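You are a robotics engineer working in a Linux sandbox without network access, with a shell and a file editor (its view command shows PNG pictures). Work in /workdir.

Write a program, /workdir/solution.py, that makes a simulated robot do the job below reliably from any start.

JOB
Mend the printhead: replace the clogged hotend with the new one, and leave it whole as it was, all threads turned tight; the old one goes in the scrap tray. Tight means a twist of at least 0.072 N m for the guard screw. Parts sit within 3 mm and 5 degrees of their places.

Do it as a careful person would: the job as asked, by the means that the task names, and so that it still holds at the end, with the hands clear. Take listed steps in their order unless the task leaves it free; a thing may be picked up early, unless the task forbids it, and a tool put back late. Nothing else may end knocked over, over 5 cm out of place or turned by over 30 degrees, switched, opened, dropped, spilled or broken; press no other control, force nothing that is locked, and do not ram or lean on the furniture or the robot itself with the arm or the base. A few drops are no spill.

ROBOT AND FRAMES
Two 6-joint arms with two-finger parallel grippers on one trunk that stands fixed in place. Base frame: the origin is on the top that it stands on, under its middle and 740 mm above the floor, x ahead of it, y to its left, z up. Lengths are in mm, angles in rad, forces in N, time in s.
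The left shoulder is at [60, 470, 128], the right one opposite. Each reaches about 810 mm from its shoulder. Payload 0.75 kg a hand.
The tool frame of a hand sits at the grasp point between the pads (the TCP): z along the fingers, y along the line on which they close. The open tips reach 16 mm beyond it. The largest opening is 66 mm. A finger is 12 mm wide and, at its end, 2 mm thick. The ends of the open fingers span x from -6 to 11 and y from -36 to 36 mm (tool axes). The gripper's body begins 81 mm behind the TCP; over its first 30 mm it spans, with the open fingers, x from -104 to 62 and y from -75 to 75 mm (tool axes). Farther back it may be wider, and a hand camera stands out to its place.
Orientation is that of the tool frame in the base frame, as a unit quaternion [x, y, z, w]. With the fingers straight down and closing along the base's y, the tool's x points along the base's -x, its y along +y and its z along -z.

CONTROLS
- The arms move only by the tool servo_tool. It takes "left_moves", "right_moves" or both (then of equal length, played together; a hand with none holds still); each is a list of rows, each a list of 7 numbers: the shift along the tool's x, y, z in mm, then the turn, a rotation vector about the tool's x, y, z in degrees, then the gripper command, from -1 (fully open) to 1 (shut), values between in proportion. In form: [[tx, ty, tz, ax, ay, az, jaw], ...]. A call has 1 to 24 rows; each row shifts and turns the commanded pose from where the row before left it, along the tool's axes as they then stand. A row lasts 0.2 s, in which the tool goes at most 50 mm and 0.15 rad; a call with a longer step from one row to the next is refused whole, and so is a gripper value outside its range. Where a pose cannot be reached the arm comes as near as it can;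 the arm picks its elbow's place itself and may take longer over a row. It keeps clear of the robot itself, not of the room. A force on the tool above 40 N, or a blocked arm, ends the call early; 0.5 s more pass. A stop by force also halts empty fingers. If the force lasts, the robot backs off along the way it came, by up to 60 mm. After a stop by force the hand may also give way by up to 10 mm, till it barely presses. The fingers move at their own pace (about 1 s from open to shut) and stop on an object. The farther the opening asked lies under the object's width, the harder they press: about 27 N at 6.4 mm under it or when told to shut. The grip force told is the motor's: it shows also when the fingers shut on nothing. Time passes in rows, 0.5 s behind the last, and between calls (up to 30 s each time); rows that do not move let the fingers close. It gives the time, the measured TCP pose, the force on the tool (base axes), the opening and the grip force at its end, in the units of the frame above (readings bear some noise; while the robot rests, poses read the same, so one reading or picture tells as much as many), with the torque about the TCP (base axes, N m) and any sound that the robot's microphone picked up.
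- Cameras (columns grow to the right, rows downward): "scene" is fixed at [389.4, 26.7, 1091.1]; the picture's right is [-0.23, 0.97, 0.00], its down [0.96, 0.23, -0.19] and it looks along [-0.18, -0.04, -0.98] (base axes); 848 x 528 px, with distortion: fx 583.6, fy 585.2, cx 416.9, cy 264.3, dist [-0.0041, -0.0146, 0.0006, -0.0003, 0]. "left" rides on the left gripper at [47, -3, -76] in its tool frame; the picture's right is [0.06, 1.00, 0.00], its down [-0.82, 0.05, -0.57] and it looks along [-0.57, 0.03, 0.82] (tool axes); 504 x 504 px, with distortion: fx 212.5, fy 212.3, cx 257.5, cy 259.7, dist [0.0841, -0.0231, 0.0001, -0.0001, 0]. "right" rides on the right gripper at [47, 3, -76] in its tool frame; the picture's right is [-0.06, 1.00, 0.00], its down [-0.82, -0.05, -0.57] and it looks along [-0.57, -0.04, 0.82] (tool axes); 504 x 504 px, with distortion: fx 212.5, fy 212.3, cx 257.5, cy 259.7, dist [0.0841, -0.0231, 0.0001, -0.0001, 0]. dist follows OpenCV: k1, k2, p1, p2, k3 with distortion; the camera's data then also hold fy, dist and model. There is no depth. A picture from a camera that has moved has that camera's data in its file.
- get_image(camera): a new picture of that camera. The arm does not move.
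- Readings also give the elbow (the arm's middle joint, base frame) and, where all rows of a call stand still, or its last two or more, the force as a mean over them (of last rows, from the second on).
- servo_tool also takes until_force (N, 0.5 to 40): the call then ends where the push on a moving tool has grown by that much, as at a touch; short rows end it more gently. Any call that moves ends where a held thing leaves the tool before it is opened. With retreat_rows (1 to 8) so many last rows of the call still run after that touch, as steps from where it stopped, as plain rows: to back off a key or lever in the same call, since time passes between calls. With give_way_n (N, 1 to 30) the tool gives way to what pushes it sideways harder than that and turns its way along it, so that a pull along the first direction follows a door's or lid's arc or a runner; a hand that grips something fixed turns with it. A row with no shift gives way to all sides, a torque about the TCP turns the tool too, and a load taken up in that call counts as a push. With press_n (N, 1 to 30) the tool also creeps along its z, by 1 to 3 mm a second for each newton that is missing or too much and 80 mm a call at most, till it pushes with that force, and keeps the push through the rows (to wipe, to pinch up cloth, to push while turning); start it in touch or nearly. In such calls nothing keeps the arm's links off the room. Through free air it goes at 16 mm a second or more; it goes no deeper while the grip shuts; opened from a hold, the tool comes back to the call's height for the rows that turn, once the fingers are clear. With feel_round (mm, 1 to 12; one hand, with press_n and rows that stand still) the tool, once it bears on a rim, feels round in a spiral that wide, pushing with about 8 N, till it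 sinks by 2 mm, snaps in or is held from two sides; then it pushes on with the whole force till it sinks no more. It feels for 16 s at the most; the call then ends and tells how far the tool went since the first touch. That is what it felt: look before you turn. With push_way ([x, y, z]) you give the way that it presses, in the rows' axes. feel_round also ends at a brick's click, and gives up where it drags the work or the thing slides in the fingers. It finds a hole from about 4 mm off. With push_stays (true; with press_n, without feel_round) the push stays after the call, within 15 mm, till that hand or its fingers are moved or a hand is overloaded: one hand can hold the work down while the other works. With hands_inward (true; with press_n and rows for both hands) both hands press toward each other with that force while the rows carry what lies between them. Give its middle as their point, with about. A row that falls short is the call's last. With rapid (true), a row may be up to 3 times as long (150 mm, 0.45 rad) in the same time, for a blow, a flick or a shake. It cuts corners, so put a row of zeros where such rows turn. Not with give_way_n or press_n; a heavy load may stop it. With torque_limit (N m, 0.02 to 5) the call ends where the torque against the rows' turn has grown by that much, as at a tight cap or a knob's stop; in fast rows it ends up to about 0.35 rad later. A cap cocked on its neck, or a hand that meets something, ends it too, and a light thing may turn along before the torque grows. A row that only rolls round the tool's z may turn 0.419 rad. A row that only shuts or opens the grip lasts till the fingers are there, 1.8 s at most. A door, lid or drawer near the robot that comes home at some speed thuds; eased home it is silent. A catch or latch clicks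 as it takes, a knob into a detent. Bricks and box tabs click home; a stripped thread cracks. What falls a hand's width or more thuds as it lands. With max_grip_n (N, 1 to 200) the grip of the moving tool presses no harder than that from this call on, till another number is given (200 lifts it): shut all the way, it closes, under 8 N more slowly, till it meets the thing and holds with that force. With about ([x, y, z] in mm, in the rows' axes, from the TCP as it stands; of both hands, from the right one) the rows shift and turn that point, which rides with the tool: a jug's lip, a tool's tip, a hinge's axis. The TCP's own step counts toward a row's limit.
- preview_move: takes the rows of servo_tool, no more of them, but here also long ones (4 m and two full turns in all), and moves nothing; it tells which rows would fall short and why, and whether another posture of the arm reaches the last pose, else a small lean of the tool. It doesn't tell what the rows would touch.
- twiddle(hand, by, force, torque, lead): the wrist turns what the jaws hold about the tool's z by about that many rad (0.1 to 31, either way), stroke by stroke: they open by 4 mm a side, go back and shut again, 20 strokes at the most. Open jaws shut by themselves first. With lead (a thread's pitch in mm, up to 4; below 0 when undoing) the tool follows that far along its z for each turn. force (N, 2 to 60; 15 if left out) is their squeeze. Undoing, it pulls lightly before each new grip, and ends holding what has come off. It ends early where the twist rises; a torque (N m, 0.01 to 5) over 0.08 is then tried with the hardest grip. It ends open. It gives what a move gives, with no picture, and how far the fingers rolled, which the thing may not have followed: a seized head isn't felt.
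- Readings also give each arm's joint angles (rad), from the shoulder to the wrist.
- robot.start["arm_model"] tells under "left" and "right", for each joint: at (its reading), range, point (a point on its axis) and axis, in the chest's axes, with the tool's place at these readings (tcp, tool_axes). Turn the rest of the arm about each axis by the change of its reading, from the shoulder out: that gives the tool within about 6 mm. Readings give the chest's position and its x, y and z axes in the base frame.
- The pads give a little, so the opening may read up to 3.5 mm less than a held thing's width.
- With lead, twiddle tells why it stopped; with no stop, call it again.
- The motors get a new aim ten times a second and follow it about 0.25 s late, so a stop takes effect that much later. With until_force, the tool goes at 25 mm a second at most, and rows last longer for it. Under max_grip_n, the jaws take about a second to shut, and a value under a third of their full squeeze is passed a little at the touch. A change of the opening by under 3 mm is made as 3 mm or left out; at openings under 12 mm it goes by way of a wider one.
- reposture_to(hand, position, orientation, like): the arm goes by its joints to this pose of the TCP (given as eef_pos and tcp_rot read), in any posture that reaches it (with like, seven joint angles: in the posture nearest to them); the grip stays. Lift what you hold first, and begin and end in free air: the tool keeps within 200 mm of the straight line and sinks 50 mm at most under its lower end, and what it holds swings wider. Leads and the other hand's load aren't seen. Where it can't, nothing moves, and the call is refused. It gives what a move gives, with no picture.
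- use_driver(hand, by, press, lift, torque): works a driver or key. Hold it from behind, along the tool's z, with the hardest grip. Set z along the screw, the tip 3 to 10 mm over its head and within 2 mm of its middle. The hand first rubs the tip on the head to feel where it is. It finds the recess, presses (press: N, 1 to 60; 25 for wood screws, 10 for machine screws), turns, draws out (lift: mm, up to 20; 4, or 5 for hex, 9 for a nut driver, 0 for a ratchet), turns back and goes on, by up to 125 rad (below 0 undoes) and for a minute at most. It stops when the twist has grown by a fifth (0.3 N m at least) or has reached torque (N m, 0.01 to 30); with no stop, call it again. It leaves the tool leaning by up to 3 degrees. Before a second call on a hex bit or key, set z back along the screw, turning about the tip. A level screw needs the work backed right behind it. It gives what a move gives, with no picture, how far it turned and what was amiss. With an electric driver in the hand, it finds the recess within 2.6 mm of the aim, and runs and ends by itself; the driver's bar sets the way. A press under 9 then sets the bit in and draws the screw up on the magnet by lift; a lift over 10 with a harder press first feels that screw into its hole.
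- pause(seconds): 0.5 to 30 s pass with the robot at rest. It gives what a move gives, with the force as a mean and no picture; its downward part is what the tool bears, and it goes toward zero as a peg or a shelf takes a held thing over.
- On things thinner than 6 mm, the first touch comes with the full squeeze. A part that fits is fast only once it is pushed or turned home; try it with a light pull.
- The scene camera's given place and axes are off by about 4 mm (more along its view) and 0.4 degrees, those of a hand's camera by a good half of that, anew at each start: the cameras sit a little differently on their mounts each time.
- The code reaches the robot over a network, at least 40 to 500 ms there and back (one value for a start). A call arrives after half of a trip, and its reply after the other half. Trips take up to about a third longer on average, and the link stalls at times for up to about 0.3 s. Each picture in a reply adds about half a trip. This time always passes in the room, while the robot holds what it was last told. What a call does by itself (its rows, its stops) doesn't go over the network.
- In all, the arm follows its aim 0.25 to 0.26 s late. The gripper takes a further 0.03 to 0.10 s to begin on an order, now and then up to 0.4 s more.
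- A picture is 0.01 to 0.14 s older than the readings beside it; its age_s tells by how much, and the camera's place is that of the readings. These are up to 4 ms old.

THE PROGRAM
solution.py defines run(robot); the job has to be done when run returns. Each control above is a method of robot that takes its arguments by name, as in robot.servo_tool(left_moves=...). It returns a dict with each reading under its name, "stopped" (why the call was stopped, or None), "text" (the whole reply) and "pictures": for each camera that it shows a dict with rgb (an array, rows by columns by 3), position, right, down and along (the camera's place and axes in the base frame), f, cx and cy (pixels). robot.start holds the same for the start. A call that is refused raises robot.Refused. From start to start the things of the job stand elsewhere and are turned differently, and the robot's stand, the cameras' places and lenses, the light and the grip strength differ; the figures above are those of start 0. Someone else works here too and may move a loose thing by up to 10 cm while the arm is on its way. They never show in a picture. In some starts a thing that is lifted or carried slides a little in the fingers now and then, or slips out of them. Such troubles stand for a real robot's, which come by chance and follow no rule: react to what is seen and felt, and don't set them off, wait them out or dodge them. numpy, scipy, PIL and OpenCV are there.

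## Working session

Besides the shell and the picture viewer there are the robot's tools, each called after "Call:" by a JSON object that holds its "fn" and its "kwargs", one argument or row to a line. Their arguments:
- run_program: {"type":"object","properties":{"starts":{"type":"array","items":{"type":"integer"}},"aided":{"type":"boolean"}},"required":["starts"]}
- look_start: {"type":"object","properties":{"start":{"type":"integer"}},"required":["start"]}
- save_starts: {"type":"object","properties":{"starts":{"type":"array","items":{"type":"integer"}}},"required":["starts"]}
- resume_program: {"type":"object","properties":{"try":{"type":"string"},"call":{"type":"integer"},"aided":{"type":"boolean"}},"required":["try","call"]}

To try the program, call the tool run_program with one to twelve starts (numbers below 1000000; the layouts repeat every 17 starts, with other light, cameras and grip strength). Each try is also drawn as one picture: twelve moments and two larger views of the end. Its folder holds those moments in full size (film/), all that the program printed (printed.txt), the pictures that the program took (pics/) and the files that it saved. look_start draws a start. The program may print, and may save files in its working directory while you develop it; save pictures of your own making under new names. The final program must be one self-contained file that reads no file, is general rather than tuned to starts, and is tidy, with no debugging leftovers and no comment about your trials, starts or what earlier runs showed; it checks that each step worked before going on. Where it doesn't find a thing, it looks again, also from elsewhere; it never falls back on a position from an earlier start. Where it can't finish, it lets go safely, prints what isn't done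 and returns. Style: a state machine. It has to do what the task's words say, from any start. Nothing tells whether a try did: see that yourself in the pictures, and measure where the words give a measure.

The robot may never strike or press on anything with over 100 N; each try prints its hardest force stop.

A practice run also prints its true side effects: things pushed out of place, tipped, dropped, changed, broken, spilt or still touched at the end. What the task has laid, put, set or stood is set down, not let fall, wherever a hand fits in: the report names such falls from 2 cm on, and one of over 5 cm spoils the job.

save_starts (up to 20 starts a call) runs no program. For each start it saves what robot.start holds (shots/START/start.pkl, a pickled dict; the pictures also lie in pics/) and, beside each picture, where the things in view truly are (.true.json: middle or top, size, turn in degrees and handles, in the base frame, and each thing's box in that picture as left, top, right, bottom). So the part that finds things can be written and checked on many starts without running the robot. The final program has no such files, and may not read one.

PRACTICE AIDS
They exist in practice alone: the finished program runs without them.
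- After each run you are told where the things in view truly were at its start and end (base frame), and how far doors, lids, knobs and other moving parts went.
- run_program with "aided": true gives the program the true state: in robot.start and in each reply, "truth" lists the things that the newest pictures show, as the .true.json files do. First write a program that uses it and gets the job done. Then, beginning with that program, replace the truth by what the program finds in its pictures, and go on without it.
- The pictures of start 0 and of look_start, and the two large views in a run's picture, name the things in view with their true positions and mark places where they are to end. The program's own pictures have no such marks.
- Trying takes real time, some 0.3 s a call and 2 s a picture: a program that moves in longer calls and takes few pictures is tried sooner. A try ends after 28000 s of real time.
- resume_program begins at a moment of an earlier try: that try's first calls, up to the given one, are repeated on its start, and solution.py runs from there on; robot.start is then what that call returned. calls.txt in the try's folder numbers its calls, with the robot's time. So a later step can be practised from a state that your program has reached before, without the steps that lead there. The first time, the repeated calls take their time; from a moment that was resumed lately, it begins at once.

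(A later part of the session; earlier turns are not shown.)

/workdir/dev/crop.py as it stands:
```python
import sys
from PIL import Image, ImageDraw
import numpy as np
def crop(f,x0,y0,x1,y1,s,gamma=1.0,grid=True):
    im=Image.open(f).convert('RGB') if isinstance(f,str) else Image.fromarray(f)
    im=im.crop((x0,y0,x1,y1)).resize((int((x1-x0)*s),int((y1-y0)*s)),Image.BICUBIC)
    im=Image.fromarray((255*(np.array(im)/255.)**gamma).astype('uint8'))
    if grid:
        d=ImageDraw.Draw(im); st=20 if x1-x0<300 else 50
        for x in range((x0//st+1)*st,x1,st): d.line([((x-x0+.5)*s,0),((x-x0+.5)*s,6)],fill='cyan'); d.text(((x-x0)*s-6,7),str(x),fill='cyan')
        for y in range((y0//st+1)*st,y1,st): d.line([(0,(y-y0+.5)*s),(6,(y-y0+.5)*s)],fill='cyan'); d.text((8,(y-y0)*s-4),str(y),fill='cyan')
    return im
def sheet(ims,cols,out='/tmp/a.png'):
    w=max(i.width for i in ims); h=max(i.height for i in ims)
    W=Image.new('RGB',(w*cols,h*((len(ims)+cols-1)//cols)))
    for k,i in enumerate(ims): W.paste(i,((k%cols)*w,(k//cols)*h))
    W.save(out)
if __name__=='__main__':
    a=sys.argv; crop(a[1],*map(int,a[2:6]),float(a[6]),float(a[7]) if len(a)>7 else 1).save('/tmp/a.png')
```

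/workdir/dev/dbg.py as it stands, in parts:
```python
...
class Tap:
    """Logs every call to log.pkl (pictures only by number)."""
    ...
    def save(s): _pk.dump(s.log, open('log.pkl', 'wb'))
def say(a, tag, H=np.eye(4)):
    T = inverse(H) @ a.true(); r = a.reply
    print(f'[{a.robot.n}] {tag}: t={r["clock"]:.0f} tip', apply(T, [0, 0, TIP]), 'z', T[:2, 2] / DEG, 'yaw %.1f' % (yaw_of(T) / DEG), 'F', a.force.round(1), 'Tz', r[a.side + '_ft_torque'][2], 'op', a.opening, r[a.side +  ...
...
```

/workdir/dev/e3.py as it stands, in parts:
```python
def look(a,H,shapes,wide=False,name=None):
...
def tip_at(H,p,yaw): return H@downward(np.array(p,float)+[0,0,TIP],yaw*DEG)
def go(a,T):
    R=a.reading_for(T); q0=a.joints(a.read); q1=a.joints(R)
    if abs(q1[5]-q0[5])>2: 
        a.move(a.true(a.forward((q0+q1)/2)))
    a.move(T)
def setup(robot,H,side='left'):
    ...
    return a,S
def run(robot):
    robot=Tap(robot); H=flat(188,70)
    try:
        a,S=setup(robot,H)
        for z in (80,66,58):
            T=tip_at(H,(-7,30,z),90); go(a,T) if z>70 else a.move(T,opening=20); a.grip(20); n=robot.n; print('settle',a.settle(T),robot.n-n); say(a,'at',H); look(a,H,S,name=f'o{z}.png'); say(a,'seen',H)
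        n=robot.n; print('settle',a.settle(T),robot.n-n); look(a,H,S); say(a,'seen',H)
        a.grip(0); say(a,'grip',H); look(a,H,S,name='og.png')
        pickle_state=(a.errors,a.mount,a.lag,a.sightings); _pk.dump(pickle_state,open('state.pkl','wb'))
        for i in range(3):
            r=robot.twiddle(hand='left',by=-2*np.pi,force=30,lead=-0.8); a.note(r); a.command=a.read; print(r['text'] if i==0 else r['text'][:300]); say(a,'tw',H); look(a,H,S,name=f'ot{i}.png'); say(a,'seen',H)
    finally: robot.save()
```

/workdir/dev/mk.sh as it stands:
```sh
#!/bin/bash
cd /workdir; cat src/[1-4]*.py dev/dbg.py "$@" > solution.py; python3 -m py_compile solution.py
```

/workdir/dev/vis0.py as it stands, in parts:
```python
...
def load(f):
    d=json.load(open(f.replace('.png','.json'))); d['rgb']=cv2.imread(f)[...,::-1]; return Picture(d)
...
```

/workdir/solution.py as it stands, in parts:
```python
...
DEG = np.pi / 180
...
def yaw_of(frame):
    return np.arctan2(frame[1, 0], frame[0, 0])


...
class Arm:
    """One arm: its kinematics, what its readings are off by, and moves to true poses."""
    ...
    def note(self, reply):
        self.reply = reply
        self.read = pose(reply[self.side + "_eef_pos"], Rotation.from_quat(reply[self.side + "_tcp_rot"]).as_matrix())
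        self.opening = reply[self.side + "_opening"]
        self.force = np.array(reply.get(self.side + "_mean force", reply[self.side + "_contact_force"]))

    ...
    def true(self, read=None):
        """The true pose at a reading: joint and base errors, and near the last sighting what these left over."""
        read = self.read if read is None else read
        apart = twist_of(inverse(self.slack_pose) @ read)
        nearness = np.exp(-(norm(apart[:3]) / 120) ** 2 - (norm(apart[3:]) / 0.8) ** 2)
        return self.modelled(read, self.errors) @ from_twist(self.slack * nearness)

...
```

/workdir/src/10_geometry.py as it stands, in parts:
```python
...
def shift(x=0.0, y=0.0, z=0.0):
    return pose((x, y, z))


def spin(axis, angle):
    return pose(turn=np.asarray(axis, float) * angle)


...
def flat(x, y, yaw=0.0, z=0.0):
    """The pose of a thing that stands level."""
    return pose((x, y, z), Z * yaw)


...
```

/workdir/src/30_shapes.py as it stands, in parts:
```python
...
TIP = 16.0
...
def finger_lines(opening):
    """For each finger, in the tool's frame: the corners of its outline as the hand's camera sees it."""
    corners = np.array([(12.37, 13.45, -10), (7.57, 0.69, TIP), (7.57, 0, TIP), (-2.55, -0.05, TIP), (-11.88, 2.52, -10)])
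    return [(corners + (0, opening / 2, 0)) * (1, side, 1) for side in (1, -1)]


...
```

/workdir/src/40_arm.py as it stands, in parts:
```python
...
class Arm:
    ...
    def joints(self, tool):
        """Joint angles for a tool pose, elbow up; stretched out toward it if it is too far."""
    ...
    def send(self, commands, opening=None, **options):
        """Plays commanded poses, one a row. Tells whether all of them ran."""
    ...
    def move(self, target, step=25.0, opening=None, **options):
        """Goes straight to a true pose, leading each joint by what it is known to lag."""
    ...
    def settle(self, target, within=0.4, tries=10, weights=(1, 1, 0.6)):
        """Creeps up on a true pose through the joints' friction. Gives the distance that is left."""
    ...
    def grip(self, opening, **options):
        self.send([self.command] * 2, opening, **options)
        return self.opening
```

```bash
cd /workdir; grep -E '^\[|^settle|^True|^False|rolled|strokes' runs/005_start2/printed.txt | head -34; cat runs/005_start2/calls.txt | tail -9; python3 - <<'E'
import sys; sys.path.insert(0,'dev')
from crop import *
P='runs/005_start2/%s.png'
sheet([crop(P%i,330,250,730,600,1.2,0.7,False) for i in ('o58','og','ot0')],3)
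E
```

```text
True [ 0.01 -0.65 -4.9 ]
[4] look [-2.88  3.19  0.28 -1.62 -0.69  1.36] +- [0.19 0.31 0.19 0.14 0.09 0.07] [83 16 58] [94 16 58]
[6] look [ 1.45  0.78 -0.03 -0.11 -0.27  0.07] +- [0.22 0.22 0.19 0.12 0.11 0.07] [86 16 51] [100  16  51]
[8] look [ 2.09  0.72 -0.23  0.14 -0.27  0.04] +- [0.24 0.23 0.16 0.14 0.13 0.07] [72 16 55] [82 16 58]
[-0.    0.   -0.   -0.02  0.02 -0.02  1.06 -0.89 -0.02  0.   -0.   -0.  ]
settle 0.3215211803120371 4
[14] at: t=21 tip [-6.71 30.07 79.98] z [-0.1   0.23] yaw 90.0 F [-1.2  0.2 -1.1] Tz -0.08 op 19.8 0.1  
[15] look [ 0.58 -0.13 -0.04 -0.08  0.1   0.01] +- [0.21 0.18 0.22 0.12 0.14 0.08] [75  0 36] [80  0 38]
[15] seen: t=21 tip [-6.82 30.67 80.02] z [-0.02  0.33] yaw 90.0 F [-1.2  0.2 -1.1] Tz -0.08 op 19.8 0.1  
settle 0.32060730395869613 4
[21] at: t=26 tip [-6.91 30.   65.5 ] z [-0.04 -0.  ] yaw 90.1 F [ 1.3 -6.1  0.8] Tz 0.07 op 19.8 0.0  
[22] look [ 0.28 -0.08  0.91 -0.09  0.04  0.07] +- [0.16 0.14 0.19 0.11 0.12 0.09] [72  0 35] [81  0 36]
[22] seen: t=26 tip [-6.96 30.29 64.59] z [0.05 0.04] yaw 90.0 F [ 1.3 -6.1  0.8] Tz 0.07 op 19.8 0.0  
settle 0.365836869278288 3
[27] at: t=31 tip [-6.67 30.22 57.81] z [0.12 0.12] yaw 90.0 F [-1.3  3.4 -0.1] Tz 0.05 op 19.8 0.1  
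[28] look [-0.45  0.04 -0.66  0.1  -0.04 -0.03] +- [0.15 0.13 0.21 0.1  0.12 0.07] [73  0 31] [79  0 35]
[28] seen: t=31 tip [-6.66 29.76 58.47] z [0.02 0.08] yaw 90.0 F [-1.3  3.4 -0.1] Tz 0.05 op 19.8 0.1  
settle 0.36240476587838666 9
[38] look [ 0.24  0.06  0.01  0.05 -0.05 -0.06] +- [0.16 0.13 0.21 0.1  0.14 0.07] [76  0 31] [79  0 34]
[38] seen: t=38 tip [-6.84 30.65 57.98] z [-0.12  0.27] yaw 90.1 F [-0.7  1.9 -2.6] Tz 0.0 op 19.8 0.0  
[39] grip: t=40 tip [-7.07 30.33 57.97] z [-0.2   0.19] yaw 90.3 F [-0.1 -0.3 -0.7] Tz 0.02 op 7.8 32.6  
[40] look [ 0.28  0.12 -0.47  0.06 -0.12  0.19] +- [0.17 0.19 0.21 0.13 0.14 0.08] [68  0 22] [77  0 24]
fingers rolled: -3.002
strokes: 4
[41] tw: t=115 tip [-7.09 26.42 57.62] z [-2.08 -0.88] yaw -75.6 F [-0.8 -0.   0.2] Tz 0.07 op 65.8 0.1  
[42] look [ 2.42 -0.79  0.21 -0.36 -0.41  0.3 ] +- [0.09 0.1  0.12 0.09 0.09 0.06] [32 16 46] [36 16 51]
[42] seen: t=115 tip [-5.86 24.35 57.4 ] z [-2.53 -0.57] yaw -76.0 F [-0.8 -0.   0.2] Tz 0.07 op 65.8 0.1  
[43] tw: t=180 tip [ 0.19 22.16 56.98] z [-3.46 -0.49] yaw -74.8 F [0.1 1.8 1.7] Tz -0.13 op 0.0 25.9 the grip shut on nothing 
[44] look [ 0.18  0.12  0.62  0.03 -0.03 -0.17] +- [0.09 0.12 0.16 0.11 0.1  0.06] [48 16 29] [54 16 36]
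[44] seen: t=180 tip [ 0.09 21.96 56.36] z [-3.44 -0.45] yaw -74.7 F [0.1 1.8 1.7] Tz -0.13 op 0.0 25.9 the grip shut on nothing 
[45] tw: t=182 tip [-0.01 21.96 56.36] z [-3.44 -0.45] yaw -74.7 F [0.3 1.7 1.9] Tz -0.09 op 0.0 25.7 the jaws are shut, and hold nothing 
[46] look [ 0.01 -0.05  0.03  0.02 -0.01 -0.02] +- [0.09 0.12 0.16 0.11 0.1  0.07] [48 16 29] [54 16 36]
[46] seen: t=182 tip [ 0.05 21.96 56.33] z [-3.42 -0.44] yaw -74.6 F [0.3 1.7 1.9] Tz -0.09 op 0.0 25.7 the jaws are shut, and hold nothing 
38 38.1 s get_image
39 39.6 s servo_tool
40 39.7 s get_image
41 114.6 s twiddle
42 114.7 s get_image
43 179.6 s twiddle
44 179.7 s get_image
45 181.9 s twiddle
46 182.0 s get_image
```

View /tmp/a.png

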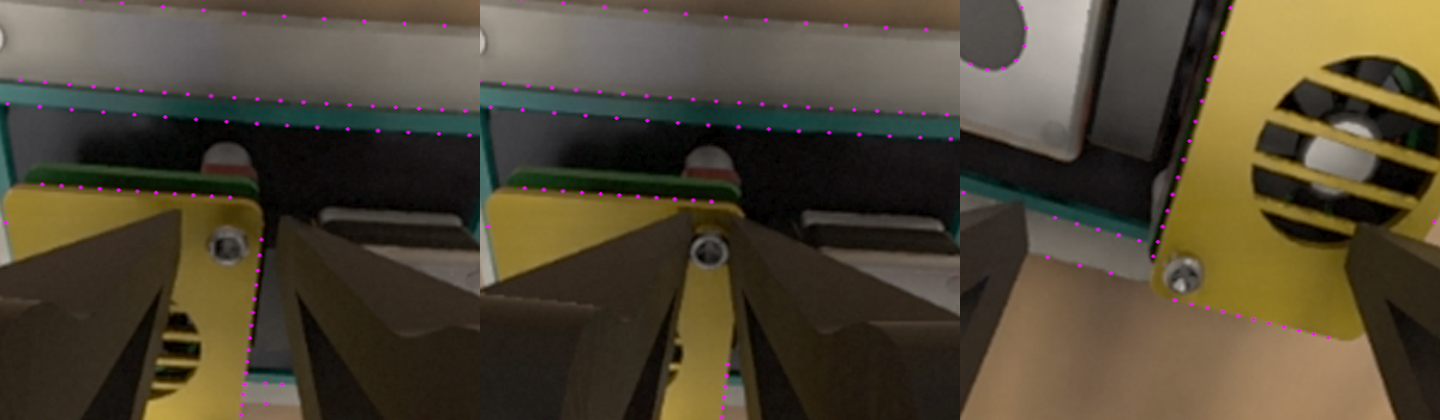

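```bash
cd /workdir; python3 - <<'E'
s=open('dev/e3.py').read()
i=s.index('def run(robot):')
open('dev/x.py','w').write(s[:i])
open('dev/e4.py','w').write('''
def screws(r): return [(t['centre'],t['yaw'],t['tilt']) for t in r.get('truth',[]) if t['name'] in('guard screw',)]
def roll(a,ang,dz=0,step=0.3,**kw):
    n=int(np.ceil(abs(ang)/step)); c=a.command; q=a.joints(c); q5=q[5]
    return a.send([c@shift(0,0,dz*k/n)@spin(Z,ang*k/n) for k in range(1,n+1)],**kw)
def run(robot):
    robot=Tap(robot); H=flat(188,70)
    try:
        a,S=setup(robot,H)
        for z in (75,58):
            T=tip_at(H,(-7,30,z),0); go(a,T) if z>70 else a.move(T,opening=17); a.grip(17); a.settle(T); look(a,H,S)
        for i in range(6):
            a.settle(T); look(a,H,S); say(a,'seen',H); print(screws(robot.log[-1][3]))
            a.grip(0); say(a,'grip',H)
            if i==0:
                for k in range(4): roll(a,-0.1); say(a,'roll',H)
                roll(a,-np.pi+.4)
            else: roll(a,-np.pi,-0.3)
            say(a,'rolled',H); a.grip(17); look(a,H,S); say(a,'open',H); print(screws(robot.log[-1][3]))
            roll(a,np.pi,step=0.4)
    finally: robot.save()
''')
E
dev/mk.sh dev/x.py dev/e4.py
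```

```text
(no output)
```

Call:
{"fn": "run_program", "kwargs": {
  "starts": [2],
  "aided": true
}}

```text
start 2: the program ran to its end; ended at 109 s after 108 calls; force stops 0; side effects: none; picture: runs/006_start2/film.png
truly, at the start (base frame, mm): new hotend middle [41.0, -123.0, 11.0], turned -133.0 degrees; neck clamp middle [181.0, 70.0, 35.0], turned -90.0 degrees; fan duct middle [162.0, 70.0, 29.0], turned -90.0 degrees; small fan middle [159.0, 70.0, 49.0], turned -90.0 degrees; fan guard middle [162.0, 70.0, 53.0], turned -90.0 degrees; guard screw middle [181.0, 40.0, 54.0], turned -90.0 degrees; clogged hotend middle [156.0, 70.0, 23.0], turned -90.0 degrees; scrap tray top [68.0, -275.0, 4.0], turned -90.0 degrees; electric cross screwdriver middle [247.0, -191.0, 159.0], turned -111.0 degrees; cross screwdriver middle [276.0, -113.0, 101.0], turned -111.0 degrees; way bar (green end pushed in: it drives in; red: o middle [252.0, -193.0, 108.0], slid to -5.0 (shut -5.0, open 5.0); leaflet middle [482.0, 96.0, 133.0], turned -84.0 degrees; tool block middle [261.0, -151.0, 35.0], turned -111.0 degrees; printhead carriage middle [188.0, 70.0, 30.0], turned -90.0 degrees; scrap tray middle [68.0, -275.0, 13.0], turned -90.0 degrees
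truly, at the end (base frame, mm): new hotend middle [41.0, -123.0, 11.0], turned -133.0 degrees; neck clamp middle [181.0, 70.0, 35.0], turned -90.0 degrees; fan duct middle [162.0, 70.0, 29.0], turned -90.0 degrees; small fan middle [159.0, 70.0, 49.0], turned -90.0 degrees; fan guard middle [162.0, 70.0, 54.0], turned -90.0 degrees; guard screw middle [181.0, 100.0, 56.0], turned -95.0 degrees; guard screw middle [181.0, 40.0, 54.0], turned -89.0 degrees; clogged hotend middle [156.0, 70.0, 23.0], turned -90.0 degrees; scrap tray top [68.0, -275.0, 4.0], turned -90.0 degrees; printhead carriage middle [188.0, 70.0, 30.0], turned -90.0 degrees; electric cross screwdriver middle [247.0, -191.0, 159.0], turned -111.0 degrees; cross screwdriver middle [276.0, -113.0, 101.0], turned -111.0 degrees; way bar (green end pushed in: it drives in; red: o middle [252.0, -193.0, 108.0], slid to -5.0 (shut -5.0, open 5.0); tool block middle [261.0, -151.0, 35.0], turned -111.0 degrees; leaflet middle [482.0, 96.0, 133.0], turned -84.0 degrees; scrap tray middle [68.0, -275.0, 13.0], turned -90.0 degrees
truly, parts that move: way bar (green end pushed in: it drives in; red: o slides from -5 (shut) to 5 (open) mm: -5 at the start, -5 to -5 on the way, -5 at the end; electric cross screwdriver shaft turns from 0 (shut) to 360 (open) degrees: -0 at the start, -0 to -0 on the way, -0 at the end

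[68] open: t=67 tip [-8.52 30.18 57.69] z [0.02 0.14] yaw 179.6 F [0.  1.4 2.8] Tz -0.11 op 17.7 0.0  
[([181.0, 100.0, 55.0], 88.0, 0), ([181.0, 40.0, 54.0], -89.0, 0)]
[71] look [ 1.48  0.11 -0.01 -0.14 -0.25  0.13] +- [0.12 0.11 0.16 0.09 0.11 0.07] [62 16 28] [65 16 29]
[71] seen: t=70 tip [-5.84 29.86 57.9 ] z [-0.24  0.09] yaw -0.2 F [-1.6  2.  -4.3] Tz 0.06 op 17.7 0.0  
[([181.0, 100.0, 55.0], 88.0, 0), ([181.0, 40.0, 54.0], -89.0, 0)]
[72] grip: t=72 tip [-5.55 29.54 58.19] z [-0.24 -0.03] yaw -0.1 F [ 0.5 -3.6 -1.2] Tz 0.1 op 7.8 33.0  
[73] rolled: t=75 tip [-6.84 29.94 58.34] z [0.11 0.09] yaw 179.0 F [ 1.  -4.  -0.2] Tz -0.16 op 7.8 32.4  
[75] look [ 1.39  0.22  0.12  0.25 -0.03  0.04] +- [0.08 0.13 0.13 0.12 0.07 0.07] [62  0 38] [65  0 39]
[75] open: t=76 tip [-8.02 29.68 58.4 ] z [ 0.14 -0.28] yaw 179.3 F [ 0.4 -1.2 -3. ] Tz -0.14 op 16.9 0.0  
[([181.0, 100.0, 55.0], -93.0, 0), ([181.0, 40.0, 54.0], -89.0, 0)]
[87] look [ 1.39 -0.25  0.72 -0.34 -0.08  0.03] +- [0.13 0.11 0.2  0.1  0.12 0.07] [63 16 32] [64 16 32]
[87] seen: t=86 tip [-6.93 31.1  56.82] z [-0.07 -0.17] yaw -0.3 F [-0.3  0.1 -5.2] Tz 0.03 op 16.9 0.1  
[([181.0, 100.0, 55.0], -93.0, 0), ([181.0, 40.0, 54.0], -89.0, 0)]
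[88] grip: t=88 tip [-6.64 30.47 57.01] z [-0.07 -0.29] yaw -0.3 F [-0.  -2.  -1.1] Tz 0.08 op 7.8 33.3  
[89] rolled: t=90 tip [-6.28 30.9  57.91] z [ 0.26 -0.12] yaw 179.3 F [ 2.  -3.2 -0.1] Tz -0.19 op 7.8 32.4  
[91] look [ 0.62 -1.13 -0.34 -0.45  0.24 -0.03] +- [0.08 0.13 0.15 0.12 0.08 0.07] [65  0 38] [66  0 40]
[91] open: t=92 tip [-7.11 29.9  58.44] z [-0.09  0.33] yaw 179.7 F [ 0.9 -0.4 -4.3] Tz -0.18 op 16.9 0.2  
[([181.0, 100.0, 56.0], 86.0, 0), ([181.0, 40.0, 54.0], -89.0, 0)]
[103] look [ 1.63  0.53  0.13  0.03 -0.2   0.06] +- [0.13 0.12 0.18 0.1  0.11 0.06] [66 16 28] [68 16 28]
[103] seen: t=102 tip [-4.62 30.46 57.83] z [-0.33  0.25] yaw 0.3 F [-1.7  1.2 -0.9] Tz -0.01 op 16.9 0.1  
[([181.0, 100.0, 56.0], 86.0, 0), ([181.0, 40.0, 54.0], -89.0, 0)]
[104] grip: t=103 tip [-4.52 30.02 57.92] z [-0.33  0.13] yaw 0.3 F [-1.1  1.9 -0.7] Tz 0.02 op 7.8 33.0  
[105] rolled: t=106 tip [-7.53 29.88 58.54] z [-0.05  0.33] yaw 179.2 F [-1.4  2.   0.5] Tz -0.18 op 7.8 33.5  
[107] look [ 1.72 -0.01 -0.23 -0.04 -0.25 -0.02] +- [0.08 0.12 0.14 0.12 0.07 0.07] [66  0 39] [66  0 40]
[107] open: t=107 tip [-7.81 29.96 58.76] z [0.2  0.25] yaw 179.8 F [-1.1  2.5 -0.5] Tz -0.11 op 16.9 0.0  
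[([181.0, 100.0, 56.0], -95.0, 0), ([181.0, 40.0, 54.0], -89.0, 0)]
```

```bash
cd /workdir; grep -v look runs/006_start2/printed.txt | cut -c1-140 | head -28
```

```text
True [ 0.01 -0.64 -4.9 ]
[-0.    0.   -0.   -0.02  0.02 -0.02  0.91 -1.14 -0.02  0.   -0.   -0.  ]
[39] seen: t=36 tip [-7.12 29.61 57.73] z [ 0.06 -0.31] yaw -0.2 F [-2.6  6.7 -1.1] Tz 0.03 op 16.9 0.1  
[([181.0, 100.0, 54.0], -90.0, 0), ([181.0, 40.0, 54.0], -90.0, 0)]
[40] grip: t=38 tip [-7.12 29.71 57.73] z [ 0.06 -0.31] yaw -0.2 F [-2.5  7.3  0.2] Tz 0.01 op 7.8 32.7  
[41] roll: t=39 tip [-7.09 29.71 57.75] z [ 0.15 -0.23] yaw 5.1 F [-1.7  6.4  0. ] Tz -0.13 op 7.8 33.1  
[42] roll: t=39 tip [-7.13 29.58 57.74] z [ 0.13 -0.26] yaw 10.9 F [-1.3  2.7  0.9] Tz -0.13 op 7.8 32.8  
[43] roll: t=40 tip [-7.2  29.54 57.74] z [ 0.11 -0.3 ] yaw 16.6 F [0.6 3.8 0.7] Tz -0.09 op 7.8 33.2  
[44] roll: t=41 tip [-7.2  29.48 57.73] z [ 0.1  -0.35] yaw 22.3 F [0.1 2.9 0.1] Tz -0.11 op 7.8 32.9  
[45] rolled: t=44 tip [-5.68 30.55 58.28] z [0.25 0.04] yaw 179.2 F [1.6 1.6 4.1] Tz -0.09 op 7.8 32.4  
[47] open: t=45 tip [-7.04 29.18 58.18] z [ 0.17 -0.07] yaw 179.8 F [-0.2  2.5  1.8] Tz -0.1 op 16.9 0.0  
[([181.0, 100.0, 54.0], 90.0, 0), ([181.0, 40.0, 54.0], -90.0, 0)]
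[57] seen: t=54 tip [-5.79 29.77 57.82] z [-0.25  0.11] yaw -0.0 F [-1.9  5.  -1.9] Tz -0.01 op 16.9 0.0  
[([181.0, 100.0, 54.0], 90.0, 0), ([181.0, 40.0, 54.0], -89.0, 0)]
[58] grip: t=55 tip [-5.93 30.21 58.23] z [-0.37  0.23] yaw -0.0 F [-1.8  5.5 -0.5] Tz 0.01 op 7.8 33.2  
[59] rolled: t=58 tip [-7.1  30.02 58.89] z [-0.05  0.08] yaw 179.2 F [-1.2  2.4  0.1] Tz -0.15 op 7.8 32.8  
[61] open: t=59 tip [-8.18 29.82 58.75] z [-0.06  0.01] yaw 179.5 F [-1.1  4.4 -1.6] Tz -0.12 op 16.9 0.0  
[([181.0, 100.0, 54.0], -91.0, 0), ([181.0, 40.0, 54.0], -89.0, 0)]
[64] seen: t=62 tip [-5.65 29.77 57.89] z [-0.23 -0.05] yaw 0.2 F [-0.1 -0.5  3.4] Tz 0.14 op 16.9 0.1  
[([181.0, 100.0, 54.0], -91.0, 0), ([181.0, 40.0, 54.0], -89.0, 0)]
[65] grip: t=63 tip [-5.74 30.   57.6 ] z [-0.23  0.06] yaw 0.1 F [-0.8  1.3  4.8] Tz 0.12 op 7.8 33.0  
[66] rolled: t=66 tip [-7.26 29.94 58.25] z [0.09 0.14] yaw 178.7 F [ 1.3 -0.8  5.5] Tz -0.16 op 7.5 33.4  
[68] open: t=67 tip [-8.52 30.18 57.69] z [0.02 0.14] yaw 179.6 F [0.  1.4 2.8] Tz -0.11 op 17.7 0.0  
[([181.0, 100.0, 55.0], 88.0, 0), ([181.0, 40.0, 54.0], -89.0, 0)]
[71] seen: t=70 tip [-5.84 29.86 57.9 ] z [-0.24  0.09] yaw -0.2 F [-1.6  2.  -4.3] Tz 0.06 op 17.7 0.0  
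[([181.0, 100.0, 55.0], 88.0, 0), ([181.0, 40.0, 54.0], -89.0, 0)]
[72] grip: t=72 tip [-5.55 29.54 58.19] z [-0.24 -0.03] yaw -0.1 F [ 0.5 -3.6 -1.2] Tz 0.1 op 7.8 33.0  
[73] rolled: t=75 tip [-6.84 29.94 58.34] z [0.11 0.09] yaw 179.0 F [ 1.  -4.  -0.2] Tz -0.16 op 7.8 32.4  
```

```bash
cd /workdir
python3 - <<'E'
s=open('src/30_shapes.py').read()
s=s.replace("[(12.37, 13.45, -10), (7.57, 0.69, TIP), (7.57, 0, TIP), (-2.55, -0.05, TIP), (-11.88, 2.52, -10)]","[(13.67, 13.45, -10), (8.87, 0.69, TIP), (8.87, 0, TIP), (-1.25, -0.05, TIP), (-10.58, 2.52, -10)]")
open('src/30_shapes.py','w').write(s)
E
cat >> dev/dbg.py <<'E'
def ck(a, name):
    print('CK', name, a.robot.n)
    _pk.dump((a.robot.n, {k: v for k, v in a.__dict__.items() if k not in ('robot', 'reply')}), open(f'ck_{name}.pkl', 'wb'))
def restore(robot, run, name):
    import glob
    a = Arm.__new__(Arm); robot.n, d = _pk.load(open(glob.glob(f'/workdir/runs/{run}*/ck_{name}.pkl')[0], 'rb')); a.__dict__.update(d); a.robot = robot
    a.note(robot.start if a.side + '_eef_pos' in robot.start else robot.pause(seconds=0.5)); return a
E
cat >> dev/x.py <<'E'
def screws(r): return [(t['centre'],t['yaw'],t['tilt']) for t in r.get('truth',[]) if t['name'] in('guard screw',)]
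def truth(a,names=None):
    print('   truth',[(t['name'][:10],t['centre'],t['yaw'],t['tilt']) for t in a.robot.log[-1][3].get('truth',[]) if t['name'] in (names or ('guard screw','fan guard','small fan','fan duct','neck clamp','clogged hotend','new hotend','printhead carriage'))])
def roll(a,ang,dz=0,step=0.3,**kw):
    n=int(np.ceil(abs(ang)/step-1e-6)); c=a.command
    return a.send([c@shift(0,0,dz*k/n)@spin(Z,ang*k/n) for k in range(1,n+1)],**kw)
E
cat > dev/e5.py <<'E'
def run(robot):
    robot=Tap(robot); H=flat(188,70)
    try:
        a,S=setup(robot,H)
        for z in (75,58):
            T=tip_at(H,(-7,30,z),0); go(a,T) if z>70 else a.move(T,opening=17); a.grip(17); a.settle(T); look(a,H,S)
        a.settle(T); a.grip(0); ck(a,'g0')
        def curve(sg,n,d):
            for k in range(n):
                ok=roll(a,sg*d*DEG); tz=[a.reply['left_ft_torque'][2]]
                g=(a.joints(a.command)-a.joints(a.read))[5]*1e3*a.sense
                print('yaw %.1f gap %.1f Tz %.2f op %.1f'%(yaw_of(a.true())/DEG,g,tz[0],a.opening),screws(a.reply)[:1],a.reply['stopped'],a.reply.get('sound'))
        curve(-1,8,1); curve(-1,6,8); ck(a,'g1'); curve(1,8,5); curve(1,22,2)
        print(a.reply['text'])
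    finally: robot.save()
E
dev/mk.sh dev/x.py dev/e5.py
```

```text
(no output)
```

Call:
{"fn": "run_program", "kwargs": {
  "starts": [2],
  "aided": true
}}

```text
start 2: the program ran to its end; ended at 62 s after 70 calls; force stops 0; side effects: ph screw0 is still touched; picture: runs/007_start2/film.png
truly, at the start (base frame, mm): new hotend middle [41.0, -123.0, 11.0], turned -133.0 degrees; neck clamp middle [181.0, 70.0, 35.0], turned -90.0 degrees; fan duct middle [162.0, 70.0, 29.0], turned -90.0 degrees; small fan middle [159.0, 70.0, 49.0], turned -90.0 degrees; fan guard middle [162.0, 70.0, 53.0], turned -90.0 degrees; guard screw middle [181.0, 40.0, 54.0], turned -90.0 degrees; clogged hotend middle [156.0, 70.0, 23.0], turned -90.0 degrees; scrap tray top [68.0, -275.0, 4.0], turned -90.0 degrees; electric cross screwdriver middle [247.0, -191.0, 159.0], turned -111.0 degrees; cross screwdriver middle [276.0, -113.0, 101.0], turned -111.0 degrees; way bar (green end pushed in: it drives in; red: o middle [252.0, -193.0, 108.0], slid to -5.0 (shut -5.0, open 5.0); leaflet middle [482.0, 96.0, 133.0], turned -84.0 degrees; tool block middle [261.0, -151.0, 35.0], turned -111.0 degrees; printhead carriage middle [188.0, 70.0, 30.0], turned -90.0 degrees; scrap tray middle [68.0, -275.0, 13.0], turned -90.0 degrees
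truly, at the end (base frame, mm): new hotend middle [41.0, -123.0, 11.0], turned -133.0 degrees; neck clamp middle [181.0, 70.0, 35.0], turned -90.0 degrees; fan duct middle [162.0, 70.0, 29.0], turned -90.0 degrees; small fan middle [159.0, 70.0, 49.0], turned -90.0 degrees; fan guard middle [162.0, 70.0, 53.0], turned -90.0 degrees; guard screw middle [181.0, 100.0, 54.0], turned -106.0 degrees; guard screw middle [181.0, 40.0, 54.0], turned -90.0 degrees; clogged hotend middle [157.0, 70.0, 23.0], turned -90.0 degrees; scrap tray top [68.0, -275.0, 4.0], turned -90.0 degrees; printhead carriage middle [188.0, 70.0, 30.0], turned -90.0 degrees; electric cross screwdriver middle [247.0, -191.0, 159.0], turned -111.0 degrees; cross screwdriver middle [276.0, -113.0, 101.0], turned -111.0 degrees; way bar (green end pushed in: it drives in; red: o middle [252.0, -193.0, 108.0], slid to -5.0 (shut -5.0, open 5.0); tool block middle [261.0, -151.0, 35.0], turned -111.0 degrees; leaflet middle [482.0, 96.0, 133.0], turned -84.0 degrees; scrap tray middle [68.0, -275.0, 13.0], turned -90.0 degrees
truly, parts that move: way bar (green end pushed in: it drives in; red: o slides from -5 (shut) to 5 (open) mm: -5 at the start, -5 to -5 on the way, -5 at the end; electric cross screwdriver shaft turns from 0 (shut) to 360 (open) degrees: -0 at the start, -0 to -0 on the way, -0 at the end
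, 0)] None None
yaw 14.0 gap 4.2 Tz 0.11 op 7.8 [([181.0, 100.0, 54.0], -76.0, 0)] None None
yaw 11.9 gap 2.6 Tz 0.15 op 7.8 [([181.0, 100.0, 54.0], -78.0, 0)] None None
yaw 10.1 gap 6.5 Tz 0.12 op 7.8 [([181.0, 100.0, 54.0], -80.0, 0)] None None
yaw 8.2 gap 9.1 Tz 0.16 op 7.8 [([181.0, 100.0, 54.0], -82.0, 0)] None None
yaw 6.2 gap 7.2 Tz 0.11 op 7.8 [([181.0, 100.0, 54.0], -84.0, 0)] None None
yaw 4.1 gap 5.7 Tz 0.15 op 7.8 [([181.0, 100.0, 54.0], -86.0, 0)] None None
yaw 2.5 gap 14.4 Tz 0.21 op 7.8 [([181.0, 100.0, 54.0], -87.0, 0)] None None
yaw -0.0 gap 4.9 Tz 0.12 op 7.8 [([181.0, 100.0, 54.0], -89.0, 0)] None None
yaw -1.9 gap 7.5 Tz 0.15 op 7.8 [([181.0, 100.0, 54.0], -91.0, 0)] None None
yaw -3.8 gap 8.8 Tz 0.16 op 7.8 [([181.0, 100.0, 54.0], -93.0, 0)] None None
yaw -5.9 gap 7.3 Tz 0.18 op 7.8 [([181.0, 100.0, 54.0], -95.0, 0)] None None
yaw -7.8 gap 7.9 Tz 0.11 op 7.8 [([181.0, 100.0, 54.0], -97.0, 0)] None None
yaw -9.8 gap 7.6 Tz 0.18 op 7.8 [([181.0, 100.0, 54.0], -98.0, 0)] None None
yaw -11.7 gap 8.2 Tz 0.14 op 7.8 [([181.0, 100.0, 54.0], -100.0, 0)] None None
yaw -13.5 gap 15.8 Tz 0.26 op 7.8 [([181.0, 100.0, 54.0], -101.0, 0)] None None
yaw -15.9 gap 7.2 Tz 0.14 op 7.8 [([181.0, 100.0, 54.0], -102.0, 0)] None None
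yaw -17.7 gap 9.6 Tz 0.14 op 7.8 [([181.0, 100.0, 54.0], -103.0, 0)] None None
yaw -19.8 gap 7.6 Tz 0.18 op 7.3 [([181.0, 100.0, 54.0], -104.0, 0)] None None
yaw -21.7 gap 10.2 Tz 0.14 op 7.3 [([181.0, 100.0, 54.0], -105.0, 0)] None None
yaw -23.7 gap 13.2 Tz 0.20 op 7.3 [([181.0, 100.0, 54.0], -105.0, 0)] None None
yaw -25.8 gap 9.9 Tz 0.14 op 7.3 [([181.0, 100.0, 54.0], -105.0, 0)] None None
yaw -27.5 gap 14.4 Tz 0.21 op 7.3 [([181.0, 100.0, 54.0], -106.0, 0)] None None
clock: 62.1
left_eef_pos: [177.8, 96.7, 74.4]
left_tcp_rot: [0.974, -0.224, -0.002, 0.01]
left_contact_force: [0.4, -0.2, 2.0]
left_ft_torque: [0.07, 0.1, 0.21]
left_opening: 7.3
left_gripper_force: 32.9
left_joint angles: [1.258, 0.209, 0.0, 1.829, 0.016, 1.086, -2.344]
left_elbow: [97.2, 355.0, 408.9]
right_eef_pos: [316.8, -156.7, 275.4]
right_tcp_rot: [-0.004, 1.0, -0.009, -0.007]
right_contact_force: [0.5, 0.1, -0.5]
right_ft_torque: [0.03, 0.05, 0.03]
right_opening: 66.0
right_gripper_force: 0.0
right_joint angles: [0.885, 0.195, 0.0, 1.161, 0.0, 1.81, 0.876]
right_elbow: [134.2, -379.9, 410.9]
left joints allow a turn about the tool's z of: [0.698, -5.411]
chest position: [-0.1, 0.0, 127.9]
chest axes: [[1.0, 0.0, 0.0], [0.0, 1.0, 0.0], [0.0, 0.0, 1.0]]
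```

```bash
cd /workdir; cut -c1-140 runs/007_start2/printed.txt | head -32
```

```text
True [ 1.31 -0.64 -4.9 ]
[4] look [-4.22  3.22  0.08 -1.7  -0.7   1.32] +- [0.19 0.29 0.18 0.13 0.09 0.07] [83 16 58] [94 16 58]
[6] look [-0.02 -0.56  0.25 -0.1  -0.19  0.04] +- [0.23 0.23 0.19 0.14 0.12 0.07] [78 16 51] [95 16 51]
[8] look [ 0.11 -0.12 -0.15 -0.04 -0.24  0.02] +- [0.21 0.22 0.15 0.13 0.11 0.06] [70 16 57] [83 16 58]
[-0.    0.   -0.   -0.02  0.02 -0.02  1.05 -1.38  0.16  0.    0.   -0.  ]
[21] look [-0.12  0.21  0.42 -0.03 -0.06  0.03] +- [0.15 0.15 0.18 0.1  0.1  0.06] [73 16 32] [76 16 32]
[25] look [ 0.04 -0.2  -0.35  0.1   0.09 -0.04] +- [0.12 0.12 0.18 0.09 0.11 0.06] [62 16 29] [66 16 29]
CK g0 26
yaw -0.0 gap -10.9 Tz -0.18 op 7.8 [([181.0, 100.0, 54.0], -90.0, 0)] None None
yaw 1.0 gap -10.1 Tz -0.20 op 7.8 [([181.0, 100.0, 54.0], -89.0, 0)] None None
yaw 1.9 gap -10.7 Tz -0.19 op 7.8 [([181.0, 100.0, 54.0], -88.0, 0)] None None
yaw 2.8 gap -12.0 Tz -0.18 op 7.8 [([181.0, 100.0, 54.0], -87.0, 0)] None None
yaw 4.1 gap -9.3 Tz -0.19 op 7.8 [([181.0, 100.0, 54.0], -86.0, 0)] None None
yaw 5.0 gap -10.5 Tz -0.19 op 7.8 [([181.0, 100.0, 54.0], -85.0, 0)] None None
yaw 6.0 gap -7.7 Tz -0.18 op 7.8 [([181.0, 100.0, 54.0], -84.0, 0)] None None
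yaw 7.2 gap -7.4 Tz -0.15 op 7.8 [([181.0, 100.0, 54.0], -83.0, 0)] None None
yaw 14.9 gap -10.0 Tz -0.14 op 7.8 [([181.0, 100.0, 54.0], -75.0, 0)] None None
yaw 23.2 gap -5.7 Tz -0.12 op 7.8 [([181.0, 100.0, 54.0], -67.0, 0)] None None
yaw 31.1 gap -9.2 Tz -0.09 op 7.8 [([181.0, 100.0, 54.0], -59.0, 0)] None None
yaw 39.2 gap -6.2 Tz -0.12 op 7.8 [([181.0, 100.0, 54.0], -51.0, 0)] None None
yaw 47.0 gap -10.1 Tz -0.12 op 7.8 [([181.0, 100.0, 54.0], -43.0, 0)] None None
yaw 55.1 gap -8.0 Tz -0.13 op 7.8 [([181.0, 100.0, 54.0], -35.0, 0)] None None
CK g1 40
yaw 51.1 gap 6.4 Tz 0.14 op 7.8 [([181.0, 100.0, 54.0], -39.0, 0)] None None
yaw 46.3 gap 10.8 Tz 0.22 op 7.8 [([181.0, 100.0, 54.0], -44.0, 0)] None None
yaw 41.2 gap 8.3 Tz 0.17 op 7.8 [([181.0, 100.0, 54.0], -49.0, 0)] None None
yaw 35.9 gap 2.8 Tz 0.14 op 7.8 [([181.0, 100.0, 54.0], -54.0, 0)] None None
yaw 31.3 gap 11.3 Tz 0.18 op 7.8 [([181.0, 100.0, 54.0], -59.0, 0)] None None
yaw 26.4 gap 12.9 Tz 0.16 op 7.8 [([181.0, 100.0, 54.0], -64.0, 0)] None None
yaw 21.3 gap 11.1 Tz 0.14 op 7.8 [([181.0, 100.0, 54.0], -69.0, 0)] None None
yaw 15.8 gap 3.8 Tz 0.13 op 7.8 [([181.0, 100.0, 54.0], -74.0, 0)] None None
yaw 14.0 gap 4.2 Tz 0.11 op 7.8 [([181.0, 100.0, 54.0], -76.0, 0)] None None
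```

```bash
cd /workdir && ls . src dev runs && wc -l src/* dev/*
```

```text
.:
__pycache__
dev
pics
runs
shots
show.py
solution.py
src
start0

dev:
ba0.py
ba_f.py
base0.py
crop.py
dbg.py
e1.py
e2.py
e3.py
e4.py
e5.py
kin.py
mk.sh
plot.py
vis0.py
x.py

runs:
002_start2
003_start2
004_start2
005_start2
006_start2
007_start2

src:
10_geometry.py
20_vision.py
30_shapes.py
40_arm.py
   76 src/10_geometry.py
  224 src/20_vision.py
   59 src/30_shapes.py
  194 src/40_arm.py
   59 dev/ba0.py
   58 dev/ba_f.py
   39 dev/base0.py
   19 dev/crop.py
   31 dev/dbg.py
   20 dev/e1.py
   26 dev/e2.py
   42 dev/e3.py
   21 dev/e4.py
   15 dev/e5.py
   20 dev/kin.py
    2 dev/mk.sh
   13 dev/plot.py
   44 dev/vis0.py
   36 dev/x.py
  998 total
```

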